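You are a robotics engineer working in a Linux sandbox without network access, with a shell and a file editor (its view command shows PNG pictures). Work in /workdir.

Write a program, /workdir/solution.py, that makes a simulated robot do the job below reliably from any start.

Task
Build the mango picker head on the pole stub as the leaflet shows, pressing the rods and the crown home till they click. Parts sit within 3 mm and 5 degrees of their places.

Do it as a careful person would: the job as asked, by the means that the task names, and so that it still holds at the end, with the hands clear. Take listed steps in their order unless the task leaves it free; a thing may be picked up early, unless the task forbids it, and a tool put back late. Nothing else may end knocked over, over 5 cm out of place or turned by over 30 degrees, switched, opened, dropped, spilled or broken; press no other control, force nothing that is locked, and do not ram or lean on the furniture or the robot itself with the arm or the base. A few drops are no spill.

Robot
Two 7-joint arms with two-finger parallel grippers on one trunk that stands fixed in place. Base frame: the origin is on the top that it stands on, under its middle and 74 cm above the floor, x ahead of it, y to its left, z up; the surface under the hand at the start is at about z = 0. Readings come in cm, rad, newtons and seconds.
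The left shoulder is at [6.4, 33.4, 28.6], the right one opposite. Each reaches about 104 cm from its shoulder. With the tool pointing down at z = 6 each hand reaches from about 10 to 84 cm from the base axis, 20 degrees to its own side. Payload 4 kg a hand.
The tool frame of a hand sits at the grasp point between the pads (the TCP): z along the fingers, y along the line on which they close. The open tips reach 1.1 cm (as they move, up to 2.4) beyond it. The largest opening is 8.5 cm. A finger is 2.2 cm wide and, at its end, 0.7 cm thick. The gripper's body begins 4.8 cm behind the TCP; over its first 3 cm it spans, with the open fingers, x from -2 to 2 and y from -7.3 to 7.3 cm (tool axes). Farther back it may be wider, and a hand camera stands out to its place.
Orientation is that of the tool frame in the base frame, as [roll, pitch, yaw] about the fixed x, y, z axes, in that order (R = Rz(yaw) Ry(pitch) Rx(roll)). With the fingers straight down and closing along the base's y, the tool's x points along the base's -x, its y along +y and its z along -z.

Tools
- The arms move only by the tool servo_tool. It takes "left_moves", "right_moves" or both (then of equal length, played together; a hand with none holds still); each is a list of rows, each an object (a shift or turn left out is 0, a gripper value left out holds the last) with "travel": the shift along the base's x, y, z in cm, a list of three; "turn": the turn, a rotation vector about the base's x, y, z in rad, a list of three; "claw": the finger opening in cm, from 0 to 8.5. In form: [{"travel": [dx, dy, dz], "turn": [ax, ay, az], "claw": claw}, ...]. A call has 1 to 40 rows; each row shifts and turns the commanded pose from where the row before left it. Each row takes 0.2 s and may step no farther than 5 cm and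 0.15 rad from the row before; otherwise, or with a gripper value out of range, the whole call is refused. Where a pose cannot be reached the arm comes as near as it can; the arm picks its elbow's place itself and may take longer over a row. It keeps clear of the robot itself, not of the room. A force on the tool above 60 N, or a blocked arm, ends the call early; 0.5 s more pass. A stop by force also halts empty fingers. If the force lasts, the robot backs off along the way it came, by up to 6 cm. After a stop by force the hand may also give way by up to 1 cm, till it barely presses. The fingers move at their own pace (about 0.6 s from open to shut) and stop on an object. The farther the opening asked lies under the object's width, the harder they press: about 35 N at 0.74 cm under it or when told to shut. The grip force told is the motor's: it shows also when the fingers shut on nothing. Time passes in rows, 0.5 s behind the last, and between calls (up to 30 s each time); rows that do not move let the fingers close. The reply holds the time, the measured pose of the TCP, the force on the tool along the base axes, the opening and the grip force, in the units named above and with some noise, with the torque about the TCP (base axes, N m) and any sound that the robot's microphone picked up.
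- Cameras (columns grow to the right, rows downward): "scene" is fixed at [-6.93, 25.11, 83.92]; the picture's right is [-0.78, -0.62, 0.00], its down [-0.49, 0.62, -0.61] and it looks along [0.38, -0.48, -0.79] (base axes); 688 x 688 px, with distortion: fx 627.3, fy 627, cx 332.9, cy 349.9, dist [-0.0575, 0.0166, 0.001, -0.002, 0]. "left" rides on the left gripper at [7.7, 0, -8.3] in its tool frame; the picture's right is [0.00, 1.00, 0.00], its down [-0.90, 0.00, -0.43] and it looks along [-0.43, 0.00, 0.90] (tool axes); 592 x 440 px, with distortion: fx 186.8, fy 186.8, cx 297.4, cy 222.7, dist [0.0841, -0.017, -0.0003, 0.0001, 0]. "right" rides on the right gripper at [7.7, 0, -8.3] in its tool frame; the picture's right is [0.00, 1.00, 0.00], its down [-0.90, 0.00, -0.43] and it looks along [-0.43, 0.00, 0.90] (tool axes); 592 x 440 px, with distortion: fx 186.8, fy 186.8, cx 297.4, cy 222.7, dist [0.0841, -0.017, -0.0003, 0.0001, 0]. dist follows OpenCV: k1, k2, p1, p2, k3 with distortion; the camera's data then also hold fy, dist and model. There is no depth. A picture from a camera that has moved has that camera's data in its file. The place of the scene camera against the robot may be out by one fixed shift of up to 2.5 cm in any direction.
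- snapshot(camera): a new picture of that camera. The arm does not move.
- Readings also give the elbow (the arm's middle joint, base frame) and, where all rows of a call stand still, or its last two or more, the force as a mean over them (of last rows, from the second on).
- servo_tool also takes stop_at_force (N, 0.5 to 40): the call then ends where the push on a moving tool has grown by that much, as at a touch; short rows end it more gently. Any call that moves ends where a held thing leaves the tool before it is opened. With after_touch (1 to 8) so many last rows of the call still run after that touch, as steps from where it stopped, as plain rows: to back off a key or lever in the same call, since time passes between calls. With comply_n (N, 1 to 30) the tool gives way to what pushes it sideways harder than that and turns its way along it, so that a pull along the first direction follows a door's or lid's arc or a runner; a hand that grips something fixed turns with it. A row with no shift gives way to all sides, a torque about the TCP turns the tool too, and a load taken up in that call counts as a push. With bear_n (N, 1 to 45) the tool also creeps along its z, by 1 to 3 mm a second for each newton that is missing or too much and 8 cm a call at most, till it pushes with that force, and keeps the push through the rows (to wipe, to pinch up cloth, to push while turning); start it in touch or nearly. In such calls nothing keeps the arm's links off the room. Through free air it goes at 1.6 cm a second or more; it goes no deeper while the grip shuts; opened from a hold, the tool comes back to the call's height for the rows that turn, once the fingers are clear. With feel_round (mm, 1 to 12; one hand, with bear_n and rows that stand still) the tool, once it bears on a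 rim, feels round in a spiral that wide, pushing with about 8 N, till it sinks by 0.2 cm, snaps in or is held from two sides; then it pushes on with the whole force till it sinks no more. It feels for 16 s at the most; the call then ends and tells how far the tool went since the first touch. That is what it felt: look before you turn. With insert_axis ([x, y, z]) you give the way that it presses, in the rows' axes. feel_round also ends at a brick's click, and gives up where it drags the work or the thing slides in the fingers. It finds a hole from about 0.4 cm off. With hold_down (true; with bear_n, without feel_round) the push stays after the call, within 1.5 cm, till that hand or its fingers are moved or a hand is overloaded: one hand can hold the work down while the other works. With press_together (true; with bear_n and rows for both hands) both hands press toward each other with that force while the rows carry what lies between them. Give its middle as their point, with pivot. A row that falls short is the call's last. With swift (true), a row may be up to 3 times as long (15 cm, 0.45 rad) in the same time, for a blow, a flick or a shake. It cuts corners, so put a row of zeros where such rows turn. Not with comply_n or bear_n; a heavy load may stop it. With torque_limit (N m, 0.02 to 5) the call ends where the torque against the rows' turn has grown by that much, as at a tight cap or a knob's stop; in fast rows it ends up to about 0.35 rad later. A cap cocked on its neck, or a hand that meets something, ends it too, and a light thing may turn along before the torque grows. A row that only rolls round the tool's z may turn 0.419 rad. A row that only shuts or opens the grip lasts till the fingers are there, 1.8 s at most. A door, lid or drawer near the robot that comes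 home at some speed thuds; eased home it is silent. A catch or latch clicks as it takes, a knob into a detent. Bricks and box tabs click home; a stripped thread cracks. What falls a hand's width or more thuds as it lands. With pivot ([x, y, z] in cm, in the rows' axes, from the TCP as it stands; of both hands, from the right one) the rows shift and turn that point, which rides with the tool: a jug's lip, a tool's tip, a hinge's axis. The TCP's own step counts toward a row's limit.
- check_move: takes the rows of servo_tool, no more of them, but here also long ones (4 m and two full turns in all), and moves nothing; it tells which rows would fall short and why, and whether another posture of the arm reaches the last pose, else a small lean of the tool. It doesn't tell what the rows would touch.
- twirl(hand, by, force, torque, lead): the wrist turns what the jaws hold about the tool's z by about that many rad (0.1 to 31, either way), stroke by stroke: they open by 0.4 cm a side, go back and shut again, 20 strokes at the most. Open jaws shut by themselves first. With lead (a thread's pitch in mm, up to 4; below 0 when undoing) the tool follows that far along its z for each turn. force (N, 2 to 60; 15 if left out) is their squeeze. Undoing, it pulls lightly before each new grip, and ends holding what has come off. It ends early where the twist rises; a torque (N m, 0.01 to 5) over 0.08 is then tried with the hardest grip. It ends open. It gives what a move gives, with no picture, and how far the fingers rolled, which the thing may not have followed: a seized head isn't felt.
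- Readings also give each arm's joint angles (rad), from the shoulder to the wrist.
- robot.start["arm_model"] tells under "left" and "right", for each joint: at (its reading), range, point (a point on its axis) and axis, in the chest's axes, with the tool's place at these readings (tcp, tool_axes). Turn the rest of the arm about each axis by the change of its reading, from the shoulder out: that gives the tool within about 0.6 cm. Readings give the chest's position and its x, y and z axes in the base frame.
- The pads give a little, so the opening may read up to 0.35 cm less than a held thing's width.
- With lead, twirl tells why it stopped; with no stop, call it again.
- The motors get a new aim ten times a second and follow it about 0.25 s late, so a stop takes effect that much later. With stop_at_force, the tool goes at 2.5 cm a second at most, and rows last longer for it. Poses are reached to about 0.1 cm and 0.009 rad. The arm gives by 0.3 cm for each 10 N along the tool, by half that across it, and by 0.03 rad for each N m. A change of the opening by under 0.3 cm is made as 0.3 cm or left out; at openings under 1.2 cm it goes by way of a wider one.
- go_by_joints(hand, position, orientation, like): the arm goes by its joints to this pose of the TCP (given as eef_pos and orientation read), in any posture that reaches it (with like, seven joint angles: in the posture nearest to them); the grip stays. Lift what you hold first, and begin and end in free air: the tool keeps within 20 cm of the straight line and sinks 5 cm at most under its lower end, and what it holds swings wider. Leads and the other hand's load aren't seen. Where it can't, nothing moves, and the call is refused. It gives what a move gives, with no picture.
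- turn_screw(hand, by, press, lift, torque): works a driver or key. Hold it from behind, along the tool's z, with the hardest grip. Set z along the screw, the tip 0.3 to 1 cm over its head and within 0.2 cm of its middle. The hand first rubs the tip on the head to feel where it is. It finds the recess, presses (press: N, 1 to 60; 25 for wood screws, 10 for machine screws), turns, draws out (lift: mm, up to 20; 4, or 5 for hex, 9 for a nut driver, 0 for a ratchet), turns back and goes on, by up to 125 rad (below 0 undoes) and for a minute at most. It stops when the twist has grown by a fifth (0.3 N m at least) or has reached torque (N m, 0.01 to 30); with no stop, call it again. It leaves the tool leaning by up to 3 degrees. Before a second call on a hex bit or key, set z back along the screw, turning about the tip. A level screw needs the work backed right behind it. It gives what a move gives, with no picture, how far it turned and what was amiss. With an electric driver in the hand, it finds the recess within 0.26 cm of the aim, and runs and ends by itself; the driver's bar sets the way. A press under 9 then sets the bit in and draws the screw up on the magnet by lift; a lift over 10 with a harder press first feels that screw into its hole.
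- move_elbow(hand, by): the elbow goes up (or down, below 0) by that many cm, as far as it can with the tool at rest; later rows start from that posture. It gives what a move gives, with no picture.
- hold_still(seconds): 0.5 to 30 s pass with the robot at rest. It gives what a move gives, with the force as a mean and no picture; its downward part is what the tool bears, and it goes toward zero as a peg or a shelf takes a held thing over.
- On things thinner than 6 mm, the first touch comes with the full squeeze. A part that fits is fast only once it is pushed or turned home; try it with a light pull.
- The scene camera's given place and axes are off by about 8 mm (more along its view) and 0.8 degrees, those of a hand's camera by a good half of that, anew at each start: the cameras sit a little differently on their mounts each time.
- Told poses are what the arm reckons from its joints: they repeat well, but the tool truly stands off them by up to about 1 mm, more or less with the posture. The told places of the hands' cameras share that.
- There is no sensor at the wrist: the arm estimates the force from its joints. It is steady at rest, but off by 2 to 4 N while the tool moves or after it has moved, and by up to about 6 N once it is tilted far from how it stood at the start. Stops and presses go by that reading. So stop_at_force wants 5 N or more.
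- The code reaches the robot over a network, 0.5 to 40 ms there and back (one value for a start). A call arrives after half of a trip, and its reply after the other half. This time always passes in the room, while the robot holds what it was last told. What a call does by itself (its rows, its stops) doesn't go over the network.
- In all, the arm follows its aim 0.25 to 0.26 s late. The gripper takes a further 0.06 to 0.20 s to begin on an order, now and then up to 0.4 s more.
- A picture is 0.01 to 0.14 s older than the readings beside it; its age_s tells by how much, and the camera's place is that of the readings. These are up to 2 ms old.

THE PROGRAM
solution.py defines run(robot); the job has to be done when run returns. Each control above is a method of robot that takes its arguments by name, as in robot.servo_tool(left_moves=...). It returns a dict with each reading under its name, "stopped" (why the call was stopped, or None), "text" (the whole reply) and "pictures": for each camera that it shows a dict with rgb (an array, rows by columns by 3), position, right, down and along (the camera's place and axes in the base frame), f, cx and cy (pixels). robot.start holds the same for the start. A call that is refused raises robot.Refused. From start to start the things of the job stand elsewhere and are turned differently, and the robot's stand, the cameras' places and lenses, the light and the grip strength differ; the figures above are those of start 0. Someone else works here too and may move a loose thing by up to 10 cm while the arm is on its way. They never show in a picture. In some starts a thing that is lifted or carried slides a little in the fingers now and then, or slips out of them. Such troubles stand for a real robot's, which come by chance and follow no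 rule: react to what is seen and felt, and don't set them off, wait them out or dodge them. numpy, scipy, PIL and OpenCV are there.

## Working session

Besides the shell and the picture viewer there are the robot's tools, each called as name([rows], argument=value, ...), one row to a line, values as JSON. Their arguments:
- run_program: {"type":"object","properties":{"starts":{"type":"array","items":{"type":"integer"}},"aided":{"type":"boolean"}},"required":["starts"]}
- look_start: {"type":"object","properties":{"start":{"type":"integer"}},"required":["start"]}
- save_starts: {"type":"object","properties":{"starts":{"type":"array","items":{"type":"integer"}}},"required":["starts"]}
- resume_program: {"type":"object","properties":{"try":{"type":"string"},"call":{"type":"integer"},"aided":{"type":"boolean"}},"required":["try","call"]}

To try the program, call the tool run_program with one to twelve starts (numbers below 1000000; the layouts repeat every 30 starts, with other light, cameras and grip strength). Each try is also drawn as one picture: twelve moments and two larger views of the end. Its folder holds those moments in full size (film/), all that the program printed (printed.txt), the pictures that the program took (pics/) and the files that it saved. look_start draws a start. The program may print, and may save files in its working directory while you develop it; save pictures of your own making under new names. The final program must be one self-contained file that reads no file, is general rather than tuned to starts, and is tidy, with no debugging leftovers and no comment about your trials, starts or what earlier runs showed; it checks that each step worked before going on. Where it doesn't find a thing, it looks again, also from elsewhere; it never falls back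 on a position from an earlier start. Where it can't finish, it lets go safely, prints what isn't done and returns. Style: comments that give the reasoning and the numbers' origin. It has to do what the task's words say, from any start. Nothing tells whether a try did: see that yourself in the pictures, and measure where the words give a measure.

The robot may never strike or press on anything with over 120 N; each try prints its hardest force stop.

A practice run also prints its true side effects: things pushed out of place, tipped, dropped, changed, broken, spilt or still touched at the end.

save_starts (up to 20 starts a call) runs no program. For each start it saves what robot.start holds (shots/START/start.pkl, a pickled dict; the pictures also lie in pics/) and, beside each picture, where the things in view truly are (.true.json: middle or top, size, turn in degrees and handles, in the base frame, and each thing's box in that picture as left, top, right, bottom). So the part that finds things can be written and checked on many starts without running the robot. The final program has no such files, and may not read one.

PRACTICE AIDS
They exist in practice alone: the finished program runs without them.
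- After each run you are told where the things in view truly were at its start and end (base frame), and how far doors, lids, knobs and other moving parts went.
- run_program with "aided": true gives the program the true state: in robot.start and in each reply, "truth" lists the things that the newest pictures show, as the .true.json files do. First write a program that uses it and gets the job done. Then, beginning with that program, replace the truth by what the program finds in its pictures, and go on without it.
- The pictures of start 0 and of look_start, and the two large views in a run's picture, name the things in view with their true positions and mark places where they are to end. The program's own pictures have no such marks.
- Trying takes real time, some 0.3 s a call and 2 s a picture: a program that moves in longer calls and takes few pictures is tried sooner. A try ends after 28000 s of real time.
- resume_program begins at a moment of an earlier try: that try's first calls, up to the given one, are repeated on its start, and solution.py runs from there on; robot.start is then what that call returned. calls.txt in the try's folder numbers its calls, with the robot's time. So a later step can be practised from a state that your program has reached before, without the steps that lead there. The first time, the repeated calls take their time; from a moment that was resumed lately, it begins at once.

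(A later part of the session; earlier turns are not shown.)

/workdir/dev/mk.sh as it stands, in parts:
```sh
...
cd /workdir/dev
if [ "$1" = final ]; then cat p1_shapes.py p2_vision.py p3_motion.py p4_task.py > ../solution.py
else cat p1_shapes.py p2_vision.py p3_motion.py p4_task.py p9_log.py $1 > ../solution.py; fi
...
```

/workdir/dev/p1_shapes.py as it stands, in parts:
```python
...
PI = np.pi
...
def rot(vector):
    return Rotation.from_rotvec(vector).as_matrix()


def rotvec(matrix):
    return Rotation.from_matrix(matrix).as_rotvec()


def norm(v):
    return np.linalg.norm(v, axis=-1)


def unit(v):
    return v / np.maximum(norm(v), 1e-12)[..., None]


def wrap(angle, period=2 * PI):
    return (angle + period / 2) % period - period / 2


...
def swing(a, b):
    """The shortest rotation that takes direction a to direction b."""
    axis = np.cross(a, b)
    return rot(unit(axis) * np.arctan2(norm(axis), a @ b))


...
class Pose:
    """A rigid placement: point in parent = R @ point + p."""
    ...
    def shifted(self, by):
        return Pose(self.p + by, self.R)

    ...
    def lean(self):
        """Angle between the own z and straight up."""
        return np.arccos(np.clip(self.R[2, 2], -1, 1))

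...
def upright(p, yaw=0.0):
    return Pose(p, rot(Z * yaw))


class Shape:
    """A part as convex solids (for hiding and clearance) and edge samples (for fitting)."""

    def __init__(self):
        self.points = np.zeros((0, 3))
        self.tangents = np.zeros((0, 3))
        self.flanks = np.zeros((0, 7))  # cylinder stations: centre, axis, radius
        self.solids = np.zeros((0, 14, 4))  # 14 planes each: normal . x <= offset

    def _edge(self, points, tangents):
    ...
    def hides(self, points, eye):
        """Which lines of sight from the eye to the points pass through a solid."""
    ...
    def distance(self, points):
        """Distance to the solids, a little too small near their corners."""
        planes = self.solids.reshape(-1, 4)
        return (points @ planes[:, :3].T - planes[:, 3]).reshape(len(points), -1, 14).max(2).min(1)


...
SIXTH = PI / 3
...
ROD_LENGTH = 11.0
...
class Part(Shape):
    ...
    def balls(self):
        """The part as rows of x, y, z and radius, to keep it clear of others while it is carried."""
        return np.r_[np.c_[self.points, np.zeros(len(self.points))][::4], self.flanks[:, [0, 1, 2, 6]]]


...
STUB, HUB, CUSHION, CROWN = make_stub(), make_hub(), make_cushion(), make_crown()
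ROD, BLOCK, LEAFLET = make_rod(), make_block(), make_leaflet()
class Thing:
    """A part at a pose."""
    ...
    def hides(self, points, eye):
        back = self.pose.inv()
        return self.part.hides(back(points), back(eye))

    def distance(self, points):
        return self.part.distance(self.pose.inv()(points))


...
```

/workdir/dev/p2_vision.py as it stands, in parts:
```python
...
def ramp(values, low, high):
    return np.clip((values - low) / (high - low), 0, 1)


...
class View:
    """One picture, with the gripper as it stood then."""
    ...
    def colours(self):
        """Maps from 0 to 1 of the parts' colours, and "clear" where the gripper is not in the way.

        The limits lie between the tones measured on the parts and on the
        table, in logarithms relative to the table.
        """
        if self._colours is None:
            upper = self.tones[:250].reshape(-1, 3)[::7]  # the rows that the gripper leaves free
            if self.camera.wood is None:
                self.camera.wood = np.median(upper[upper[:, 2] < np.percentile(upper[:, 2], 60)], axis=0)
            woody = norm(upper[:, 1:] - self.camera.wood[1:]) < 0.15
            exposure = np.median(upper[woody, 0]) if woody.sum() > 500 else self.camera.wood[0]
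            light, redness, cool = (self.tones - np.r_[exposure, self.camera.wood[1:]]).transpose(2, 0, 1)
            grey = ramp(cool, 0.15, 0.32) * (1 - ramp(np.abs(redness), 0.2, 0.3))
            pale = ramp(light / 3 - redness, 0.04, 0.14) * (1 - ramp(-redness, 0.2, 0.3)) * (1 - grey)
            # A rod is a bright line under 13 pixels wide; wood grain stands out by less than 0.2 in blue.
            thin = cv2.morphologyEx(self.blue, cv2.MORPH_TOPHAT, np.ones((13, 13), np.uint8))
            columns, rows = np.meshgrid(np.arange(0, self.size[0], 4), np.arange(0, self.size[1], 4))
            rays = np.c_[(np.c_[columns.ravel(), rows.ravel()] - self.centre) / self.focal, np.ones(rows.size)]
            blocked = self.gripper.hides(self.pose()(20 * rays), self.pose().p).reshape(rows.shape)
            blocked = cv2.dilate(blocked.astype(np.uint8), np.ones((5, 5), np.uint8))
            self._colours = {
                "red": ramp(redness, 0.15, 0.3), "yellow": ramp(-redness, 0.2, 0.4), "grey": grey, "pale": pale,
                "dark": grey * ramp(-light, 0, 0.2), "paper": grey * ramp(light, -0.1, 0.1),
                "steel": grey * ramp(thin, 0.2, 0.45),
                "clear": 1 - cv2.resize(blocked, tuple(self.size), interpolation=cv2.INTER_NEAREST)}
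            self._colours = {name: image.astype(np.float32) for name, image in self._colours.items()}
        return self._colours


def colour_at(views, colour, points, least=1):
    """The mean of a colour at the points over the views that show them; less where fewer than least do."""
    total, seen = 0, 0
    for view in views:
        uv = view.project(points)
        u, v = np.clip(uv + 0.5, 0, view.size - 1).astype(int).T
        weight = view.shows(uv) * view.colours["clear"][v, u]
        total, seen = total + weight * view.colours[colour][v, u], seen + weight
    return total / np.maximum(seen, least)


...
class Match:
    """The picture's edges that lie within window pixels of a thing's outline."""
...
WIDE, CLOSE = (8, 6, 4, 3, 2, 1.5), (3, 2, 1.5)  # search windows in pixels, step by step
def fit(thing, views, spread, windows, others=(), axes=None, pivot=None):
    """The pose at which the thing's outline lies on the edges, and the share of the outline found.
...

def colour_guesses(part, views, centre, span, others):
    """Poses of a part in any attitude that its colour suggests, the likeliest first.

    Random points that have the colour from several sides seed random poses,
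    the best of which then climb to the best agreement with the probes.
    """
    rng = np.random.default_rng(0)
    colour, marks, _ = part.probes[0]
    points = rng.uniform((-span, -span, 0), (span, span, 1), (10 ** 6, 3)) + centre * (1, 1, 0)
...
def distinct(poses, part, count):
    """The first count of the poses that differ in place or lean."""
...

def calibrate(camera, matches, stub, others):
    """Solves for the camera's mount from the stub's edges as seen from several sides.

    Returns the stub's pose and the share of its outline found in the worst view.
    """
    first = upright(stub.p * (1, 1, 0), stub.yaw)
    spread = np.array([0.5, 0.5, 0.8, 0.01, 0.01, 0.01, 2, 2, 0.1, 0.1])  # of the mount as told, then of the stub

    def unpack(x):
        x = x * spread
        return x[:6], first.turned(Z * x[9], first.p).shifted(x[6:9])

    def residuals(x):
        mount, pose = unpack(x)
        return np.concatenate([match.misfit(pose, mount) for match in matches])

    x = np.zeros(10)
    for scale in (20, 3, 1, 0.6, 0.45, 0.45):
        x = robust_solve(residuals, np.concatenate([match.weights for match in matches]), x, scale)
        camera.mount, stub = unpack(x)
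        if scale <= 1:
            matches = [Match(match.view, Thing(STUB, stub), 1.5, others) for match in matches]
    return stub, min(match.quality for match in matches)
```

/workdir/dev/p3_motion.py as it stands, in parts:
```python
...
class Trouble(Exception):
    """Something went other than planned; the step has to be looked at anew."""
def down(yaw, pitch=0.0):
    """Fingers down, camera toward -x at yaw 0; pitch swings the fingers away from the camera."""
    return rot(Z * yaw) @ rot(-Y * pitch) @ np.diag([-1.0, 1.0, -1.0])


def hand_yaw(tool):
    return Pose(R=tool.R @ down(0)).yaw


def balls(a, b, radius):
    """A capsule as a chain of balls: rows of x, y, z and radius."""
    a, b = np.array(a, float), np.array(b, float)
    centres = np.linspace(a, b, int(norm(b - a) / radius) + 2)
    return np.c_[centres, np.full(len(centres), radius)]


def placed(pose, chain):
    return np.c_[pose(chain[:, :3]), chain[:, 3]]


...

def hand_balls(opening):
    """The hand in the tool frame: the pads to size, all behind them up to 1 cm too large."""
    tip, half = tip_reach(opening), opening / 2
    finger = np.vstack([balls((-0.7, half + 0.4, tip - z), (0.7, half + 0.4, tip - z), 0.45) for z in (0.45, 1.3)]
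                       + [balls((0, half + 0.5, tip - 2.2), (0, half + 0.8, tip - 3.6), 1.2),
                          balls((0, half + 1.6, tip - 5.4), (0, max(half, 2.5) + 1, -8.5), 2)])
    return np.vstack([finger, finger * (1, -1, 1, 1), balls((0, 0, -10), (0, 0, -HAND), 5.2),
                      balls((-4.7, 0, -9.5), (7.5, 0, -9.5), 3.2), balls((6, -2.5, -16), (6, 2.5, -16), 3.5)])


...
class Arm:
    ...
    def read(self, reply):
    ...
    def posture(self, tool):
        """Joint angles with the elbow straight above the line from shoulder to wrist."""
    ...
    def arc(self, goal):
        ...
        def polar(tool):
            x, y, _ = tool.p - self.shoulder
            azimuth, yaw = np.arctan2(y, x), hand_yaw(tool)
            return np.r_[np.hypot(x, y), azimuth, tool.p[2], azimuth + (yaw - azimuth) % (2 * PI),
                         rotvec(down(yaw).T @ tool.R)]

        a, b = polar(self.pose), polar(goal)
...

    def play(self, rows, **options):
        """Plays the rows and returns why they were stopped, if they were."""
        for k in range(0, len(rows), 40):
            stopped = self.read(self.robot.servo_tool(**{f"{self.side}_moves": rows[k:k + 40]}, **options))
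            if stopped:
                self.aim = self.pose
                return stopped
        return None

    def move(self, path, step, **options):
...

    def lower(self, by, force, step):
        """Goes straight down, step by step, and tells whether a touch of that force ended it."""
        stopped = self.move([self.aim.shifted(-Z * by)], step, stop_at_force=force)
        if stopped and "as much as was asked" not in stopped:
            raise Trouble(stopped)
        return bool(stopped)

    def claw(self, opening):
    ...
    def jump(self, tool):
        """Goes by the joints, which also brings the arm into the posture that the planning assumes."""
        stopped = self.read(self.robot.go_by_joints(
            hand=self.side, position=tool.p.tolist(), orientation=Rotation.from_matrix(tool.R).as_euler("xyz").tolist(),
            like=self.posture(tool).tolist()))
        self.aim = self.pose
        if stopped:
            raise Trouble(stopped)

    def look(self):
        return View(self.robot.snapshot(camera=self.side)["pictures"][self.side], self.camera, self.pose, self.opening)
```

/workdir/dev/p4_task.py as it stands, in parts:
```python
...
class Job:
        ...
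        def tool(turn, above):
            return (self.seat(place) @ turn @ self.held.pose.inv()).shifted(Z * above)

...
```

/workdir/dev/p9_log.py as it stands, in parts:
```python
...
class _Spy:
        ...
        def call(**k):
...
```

```bash
cd /workdir/dev && python3 - <<'EOF'
import re
s=open('p2_vision.py').read()

# ---- masks
old=s[s.index("            columns, rows = np.meshgrid(np.arange(0, self.size[0], 4)"):s.index("def colour_at")]
new='''            self._colours = {
                "red": ramp(redness, 0.15, 0.3), "yellow": ramp(-redness, 0.2, 0.4), "grey": grey, "pale": pale,
                "dark": grey * ramp(-light, 0, 0.2), "paper": grey * ramp(light, -0.1, 0.1),
                "steel": grey * ramp(thin, 0.2, 0.45), "clear": np.ones_like(grey)}
            self._colours = {name: image.astype(np.float32) for name, image in self._colours.items()}
            self.ignore(self.gripper)
        return self._colours

    def ignore(self, thing):
        """Leaves the pixels that show the thing, and 8 more all round, out of the search by colour."""
        columns, rows = np.meshgrid(np.arange(0, self.size[0], 4), np.arange(0, self.size[1], 4))
        rays = np.c_[(np.c_[columns.ravel(), rows.ravel()] - self.centre) / self.focal, np.ones(rows.size)]
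        covered = thing.hides(self.pose()(150 * rays), self.pose().p).reshape(rows.shape)
        covered = cv2.dilate(covered.astype(np.uint8), np.ones((5, 5), np.uint8))
        self.colours["clear"] *= 1 - cv2.resize(covered, tuple(self.size), interpolation=cv2.INTER_NEAREST)


'''
s=s.replace(old,new)

old=s[s.index("def colour_guesses"):s.index("def calibrate(")]
new='''def distinct(part, poses, count):
    """The first count of the poses that differ in place or lean."""
    kept, middle = [], Z * part.height / 2
    for pose in poses:
        if all(norm(pose(middle) - old(middle)) > 1.5 or abs(pose.axis @ old.axis) < 0.95 for old in kept):
            kept.append(pose)
        if len(kept) == count:
            break
    return kept


def colour_guesses(part, views, centre, span, others):
    """Poses of a part in any attitude that its colour suggests, the likeliest first.

    Random points that have the colour from several sides seed random poses,
    the best of which then climb to the best agreement with the probes.
    """
    rng, middle = np.random.default_rng(0), Z * part.height / 2
    colour, marks, _ = part.probes[0]
    points = rng.uniform((-span, -span, 0), (span, span, 1), (10 ** 6, 3)) + centre * (1, 1, 0)
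    points[:, 2] = 28 * points[:, 2] ** 2  # up to the top of the head, and densest on the table
    strength = colour_at(views, colour, points, 2)
    seeds = points[np.argsort(-strength)[:min(np.sum(strength > 0.4), 20000)]]
    for other in others:
        seeds = seeds[other.distance(seeds) > 0.15] if len(seeds) else seeds
    if not len(seeds):
        return []

    def score(R, middles):
        total = 0
        for colour, probes, weight in part.probes:
            points = (probes - middle) @ R.transpose(0, 2, 1) + middles[:, None]
            values = colour_at(views, colour, points.reshape(-1, 3), 2).reshape(len(R), -1)
            total = total + weight * (values * (points[..., 2] > -0.3)).mean(1)
        return total

    def ranked(R, middles, least):
        scores = score(R, middles)
        return (Pose(middles[k] - R[k] @ middle, R[k]) for k in np.argsort(-scores) if scores[k] > least)

    R = Rotation.random(20000, 0).as_matrix()
    R[R[:, 2, 2] < 0, :, 1:] *= -1  # upside down, a part cannot be taken; a rod is the same either way
    middles = rng.choice(seeds, len(R)) - (R @ (rng.choice(marks, len(R)) - middle)[..., None])[..., 0]
    starts = distinct(part, ranked(R, middles, -9), 60)
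    R, middles = np.array([pose.R for pose in starts]), np.array([pose(middle) for pose in starts])
    for step in np.geomspace(1, 0.1, 12):
        noise = rng.normal(0, step, (len(R), 30, 6)) * (np.arange(30) > 0)[:, None]  # the first of 30 stays put
        R = rot(0.2 * noise[..., 3:].reshape(-1, 3)) @ np.repeat(R, 30, 0)
        middles = (middles[:, None] + noise[..., :3]).reshape(-1, 3)
        best = 30 * np.arange(len(starts)) + score(R, middles).reshape(-1, 30).argmax(1)
        R, middles = R[best], middles[best]
    guesses = distinct(part, ranked(R, middles, 0.3), 12)
    if part is ROD:  # of a standing rod only the top is bright
        tops = seeds[seeds[:, 2] > ROD_LENGTH - 0.5]
        guesses += distinct(part, (Pose(top - Z * ROD_LENGTH) for top in tops), 8)
    return guesses


def settled(part, pose):
    """The pose laid exactly on the table if it nearly is so: a rod along it, another part on its foot."""
    ends = pose([0 * Z, part.height * Z])
    if part is ROD and np.abs(ends[:, 2] - part.radius).max() < 0.3:
        return Pose(np.r_[pose.p[:2], part.radius], swing(pose.axis, unit(pose.axis * (1, 1, 0))) @ pose.R)
    if part is not ROD and pose.p[2] < 0.8 and pose.lean < 0.12:
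        return upright(ends.mean(0) * (1, 1, 0), pose.yaw)
    return pose


def find_fallen(part, views, centre, span, others, hints=()):
    """The pose of a part that may lie anyhow, also on other things, or None. Hints are poses worth trying."""
    best, best_merit = None, 0.4
    for guess in [*hints, *colour_guesses(part, views, centre, span, others)]:
        for turn in np.arange(4 if part is HUB else 1) * SIXTH / 4:
            start = guess @ upright((0, 0, 0), turn)
            spread = (1, 1, 1, 0.2, 0.2, 0.2 * bool(part.period))
            pose, quality = fit(Thing(part, start), views, spread, WIDE, others, axes=start.R)
            # A mere coincidence of edges does not hold from every side, or it floats, or lies in something else.
            matches = [Match(view, Thing(part, pose), 1.5, others) for view in views]
            shares = [match.quality for match in matches if match.visible.mean() > 0.2]
            points = placed(pose, part.balls)
            gaps = np.min([points[:, 2]] + [other.distance(points[:, :3]) for other in others], axis=0)
            rests = (gaps - points[:, 3]).min() < 0.6 and np.median(gaps) > 0.15
            if len(shares) >= 2 and rests and (quality + min(shares)) / 2 > best_merit:
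                best, best_merit = settled(part, pose), (quality + min(shares)) / 2
    return best


'''
s=s.replace(old,new)
open('p2_vision.py','w').write(s)

# balls/placed/gap move to the geometry section
m=open('p3_motion.py').read()
blk=m[m.index("def balls(a, b, radius):"):m.index("def hand_balls")]
m=m.replace(blk,'')
p=open('p1_shapes.py').read()
p=p.replace("class Shape:\n", blk+"class Shape:\n",1)
open('p1_shapes.py','w').write(p)

m=m.replace('''            azimuth, yaw = np.arctan2(y, x), hand_yaw(tool)
            return np.r_[np.hypot(x, y), azimuth, tool.p[2], azimuth + (yaw - azimuth) % (2 * PI),
                         rotvec(down(yaw).T @ tool.R)]
''','''            azimuth, yaw = np.arctan2(y, x), hand_yaw(tool)
            rolled = azimuth + PI - self.sign * self.posture(tool)[6]
            return np.r_[np.hypot(x, y), azimuth, tool.p[2], rolled + wrap(yaw - rolled), rotvec(down(yaw).T @ tool.R)]
''')
m=m.replace('''    def play(self, rows, **options):
        """Plays the rows and returns why they were stopped, if they were."""
        for k in range(0, len(rows), 40):
            stopped = self.read(self.robot.servo_tool(**{f"{self.side}_moves": rows[k:k + 40]}, **options))
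''','''    def call(self, control, **arguments):
        try:
            return self.read(control(**arguments))
        except self.robot.Refused as refusal:
            raise Trouble(f"a move was refused: {refusal}") from None

    def play(self, rows, **options):
        """Plays the rows and returns why they were stopped, if they were."""
        for k in range(0, len(rows), 40):
            stopped = self.call(self.robot.servo_tool, **{f"{self.side}_moves": rows[k:k + 40]}, **options)
''')
m=m.replace('''    def lower(self, by, force, step):
        """Goes straight down, step by step, and tells whether a touch of that force ended it."""
        stopped = self.move([self.aim.shifted(-Z * by)], step, stop_at_force=force)
        if stopped and "as much as was asked" not in stopped:
            raise Trouble(stopped)
        return bool(stopped)
''','''    def rise_to(self, z):
        """Goes up to that height, or as far as the arm can."""
        if self.pose.p[2] < z:
            self.move([Pose(np.r_[self.aim.p[:2], z], self.aim.R)], 1.5)

    def feel(self, shift, force, step):
        """Shifts the tool step by step, and tells whether a touch of that force ended it."""
        stopped = self.move([self.aim.shifted(shift)], step, stop_at_force=force)
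        if stopped and "as much as was asked" not in stopped:
            raise Trouble(stopped)
        return bool(stopped)
''')
m=m.replace('''        stopped = self.read(self.robot.go_by_joints(
            hand=self.side, position=tool.p.tolist(), orientation=Rotation.from_matrix(tool.R).as_euler("xyz").tolist(),
            like=self.posture(tool).tolist()))
''','''        stopped = self.call(self.robot.go_by_joints, hand=self.side, position=tool.p.tolist(),
                            orientation=Rotation.from_matrix(tool.R).as_euler("xyz").tolist(),
                            like=self.posture(tool).tolist())
''')
m=m.replace('''        return View(self.robot.snapshot(camera=self.side)["pictures"][self.side], self.camera, self.pose, self.opening)
''','''        picture = self.robot.snapshot(camera=self.side)["pictures"][self.side]
        return View(picture, self.camera, self.pose, self.opening)
''')
open('p3_motion.py','w').write(m)
EOF
grep -h "STOP" ../runs/01[1-5]_*/log.txt | sed 's/.*STOP //' | sed 's/[0-9.]\+/N/g' | sort | uniq -c | sort -rn | head; grep -ho "'heard': '[^']*'" ../runs/01[1-5]_*/log.txt | sort | uniq -c; grep -h "'heard'" ../runs/014_start16/log.txt | cut -c1-250 | head -3; grep -A22 "> press_top" ../runs/01[1-4]_*/log.txt | grep -v PIC | cut -c1-150 | head -24
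```

```text
     21 INJECTED: the held thing left the tool
     12 stopped in row N (left hand): the force on the tool changed by as much as was asked; the commanded pose now l
      7 stopped in row N (left hand): it sank and bears again, or is held from two sides; the commanded pose is now th
      4 stopped in row N (right hand): the force on the tool changed by as much as was asked; the commanded pose now 
      2 stopped in row N (right hand): it sank and bears again, or is held from two sides; the commanded pose is now t
      1 stopped in row N (right hand): the arm was blocked (hand on something outside); the commanded pose is now the
      1 stopped in row N (left hand): the held thing left the tool; the commanded pose is now the measured one
      1 stopped in row N (left hand): the arm was blocked (hand on something outside); the commanded pose is now the m
      1 stopped in row N (left hand): the arm was blocked (hand on something outside); the commanded pose is now the 
    189 'heard': 'snap'
      9 'heard': 'thud'
   #100 t190 r servo 2  p[34.05, 5.05, 19.15] F[-2.3, 0.0, 16.1] w0.79/25.1 el[20.8, -18.9, 65.4] q3 -0.22 q7 -1.57 {'heard': 'snap'} 
   #124 t224 r servo 2  p[29.91, 2.64, 19.2] F[-3.1, 1.9, 13.9] w0.79/25.2 el[20.31, -22.11, 66.59] q3 -0.42 q7 -0.66 {'heard': 'snap'} 
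   #147 t255 r servo 2  p[29.77, -2.26, 19.25] F[-3.5, -1.6, 20.8] w0.79/24.8 el[19.79, -25.9, 67.69] q3 -0.54 q7 0.40 {'heard': 'snap'} 
../runs/013_start12/log.txt:> press_top cushion  #70
../runs/013_start12/log.txt-   #71 t157 r servo 1 {'claw': 0.0} p[34.14, 0.04, 16.87] F[-0.2, -2.4, 0.1] w0.0/18.0 el[24.99, -24.21, 65.1] q3 -0.58 q7
../runs/013_start12/log.txt-   #72 t158 r servo 3  p[34.06, 0.04, 15.43] F[1.0, -1.2, 1.4] w0.0/18.3 el[25.31, -23.8, 64.8] q3 -0.57 q7 -0.67  
../runs/013_start12/log.txt-> press   #72
../runs/013_start12/log.txt-   #73 t159 r servo 2  p[34.09, 0.03, 15.29] F[0.6, -1.5, 1.2] w0.0/17.5 el[25.41, -23.68, 64.78] q3 -0.57 q7 -0.67  
../runs/013_start12/log.txt-   #74 t160 r servo 2  p[34.07, 0.06, 15.06] F[0.1, -1.1, 0.4] w0.0/17.6 el[25.49, -23.58, 64.71] q3 -0.57 q7 -0.68  
../runs/013_start12/log.txt-   #75 t161 r servo 2  p[34.08, 0.04, 14.79] F[0.8, -1.3, 0.7] w0.0/17.6 el[25.6, -23.49, 64.62] q3 -0.56 q7 -0.68  
../runs/013_start12/log.txt-   #76 t162 r servo 2  p[34.05, 0.03, 14.68] F[0.4, -0.5, 1.2] w0.0/17.6 el[25.7, -23.51, 64.51] q3 -0.56 q7 -0.68  
../runs/013_start12/log.txt-   #77 t162 r servo 2  p[34.11, 0.07, 14.53] F[-0.4, -1.3, 2.5] w0.0/12.0 el[25.69, -23.4, 64.53] q3 -0.56 q7 -0.68  
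../runs/013_start12/log.txt-   #78 t163 r servo 2  p[34.1, 0.07, 14.52] F[-0.4, -2.1, 6.5] w0.0/12.7 el[25.59, -23.4, 64.61] q3 -0.56 q7 -0.68  
../runs/013_start12/log.txt-   #79 t164 r servo 2  p[34.1, 0.07, 14.52] F[-1.4, -3.6, 11.5] w0.0/12.1 el[25.59, -23.4, 64.51] q3 -0.56 q7 -0.68  
../runs/013_start12/log.txt-   #80 t165 r servo 2  p[34.11, 0.08, 14.52] F[-1.6, -4.6, 16.1] w0.0/11.9 el[25.59, -23.4, 64.51] q3 -0.56 q7 -0.68  
../runs/013_start12/log.txt-   #81 t166 r servo 2  p[34.08, 0.04, 14.53] F[-0.3, -1.9, 1.9] w0.0/11.9 el[25.7, -23.4, 64.49] q3 -0.56 q7 -0.68  
../runs/013_start12/log.txt-< press False
../runs/013_start12/log.txt-   #82 t167 r servo 2  p[34.06, 0.01, 16.53] F[0.2, -1.0, -0.7] w0.0/18.0 el[24.82, -24.1, 65.19] q3 -0.57 q7 -0.66  
../runs/013_start12/log.txt-< press_top False
../runs/013_start12/log.txt-> fit_part rod  #82
../runs/013_start12/log.txt-> take rod  #82
../runs/013_start12/log.txt-> choose rod  #82
../runs/013_start12/log.txt-  chose right pitch 0.0
../runs/013_start12/log.txt-   #83 t168 r servo 1 {'claw': 2.4} p[34.07, 0.0, 16.53] F[0.1, -1.0, -0.7] w2.4/0.2 el[24.82, -24.1, 65.19] q3 -0.57 q7 -
../runs/013_start12/log.txt-   #84 t172 r servo 13  p[32.94, -22.23, 16.7] F[1.0, -0.8, 0.1] w2.4/0.1 el[13.5, -32.49, 69.99] q3 -0.27 q7 -1.25  
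--
../runs/014_start16/log.txt:> press_top cushion  #66
```

```bash
cd /workdir; grep -h -B4 "arm was blocked" runs/01[1-5]_*/log.txt | cut -c1-250; grep -l "arm was blocked" runs/01[1-5]_*/log.txt
```

```text
> take rod  #175
> choose rod  #175
  chose left pitch 0.0
   #176 t359 l servo 1 {'claw': 2.4} p[36.6, 0.04, 26.95] F[1.4, -1.1, 1.6] w2.45/0.1 el[22.58, 26.83, 66.79] q3 -0.64 q7 -2.10  
   #177 t362 l servo 9  p[35.52, -1.93, 17.22] F[10.6, 5.6, 6.9] w2.47/0.5 el[26.42, 23.9, 64.21] q3 -0.73 q7 -1.98 {'stops so far': 1} STOP stopped in row 9 (left hand): the arm was blocked (hand on something outside); the commanded pose is now the 
!! TROUBLE in take: stopped in row 9 (left hand): the arm was blocked (hand on something outside); the commanded pose is now the measured one
--
> take crown  #186
> choose crown  #186
  chose left pitch 0.0
   #187 t382 l servo 1 {'claw': 2.4} p[33.71, -4.35, 27.01] F[0.6, -2.0, -0.6] w2.45/0.1 el[23.4, 24.21, 65.9] q3 -0.68 q7 -2.14 {'stops so far': 1} 
   #188 t384 l servo 20  p[36.35, -1.04, 17.76] F[-3.3, -15.1, -0.5] w2.4/0.1 el[26.3, 28.5, 65.09] q3 -0.68 q7 -1.92 {'stops so far': 2} STOP stopped in row 10 (left hand): the arm was blocked (hand on something outside); the commanded pose is now t
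!! TROUBLE in take: stopped in row 10 (left hand): the arm was blocked (hand on something outside); the commanded pose is now the measured one
--
   #171 t320 l servo 10  p[36.0, 16.06, 40.03] F[-1.1, 1.9, -0.1] w8.52/0.2 el[9.41, 33.2, 70.5] q3 -0.44 q7 -2.12  
   #172 t326 l go_by 0  p[54.98, 26.99, 74.98] F[-0.9, 0.7, -1.6] w8.52/0.0 el[4.8, 33.91, 70.58] q3 0.01 q7 -0.21  
   #173 t332 r go_by 0  p[35.99, -15.96, 40.01] F[-1.4, 0.0, 1.9] w8.52/0.0 el[8.91, -32.01, 70.59] q3 -0.02 q7 -2.09  
   #174 t334 r servo 1 {'claw': 2.4} p[36.04, -15.99, 40.03] F[-1.4, -0.4, 1.8] w2.41/0.1 el[9.0, -32.0, 70.49] q3 -0.02 q7 -2.08  
   #175 t338 r servo 23  p[34.59, 2.96, 17.15] F[-0.6, 0.6, -0.8] w2.41/0.1 el[23.4, -16.49, 63.23] q3 -0.34 q7 -1.40 {'stops so far': 1} STOP stopped in row 19 (right hand): the arm was blocked (hand on something outside); the commanded pose is now 
!! TROUBLE in take: stopped in row 19 (right hand): the arm was blocked (hand on something outside); the commanded pose is now the measured one
runs/015_start4/log.txt
runs/015_start7/log.txt
```

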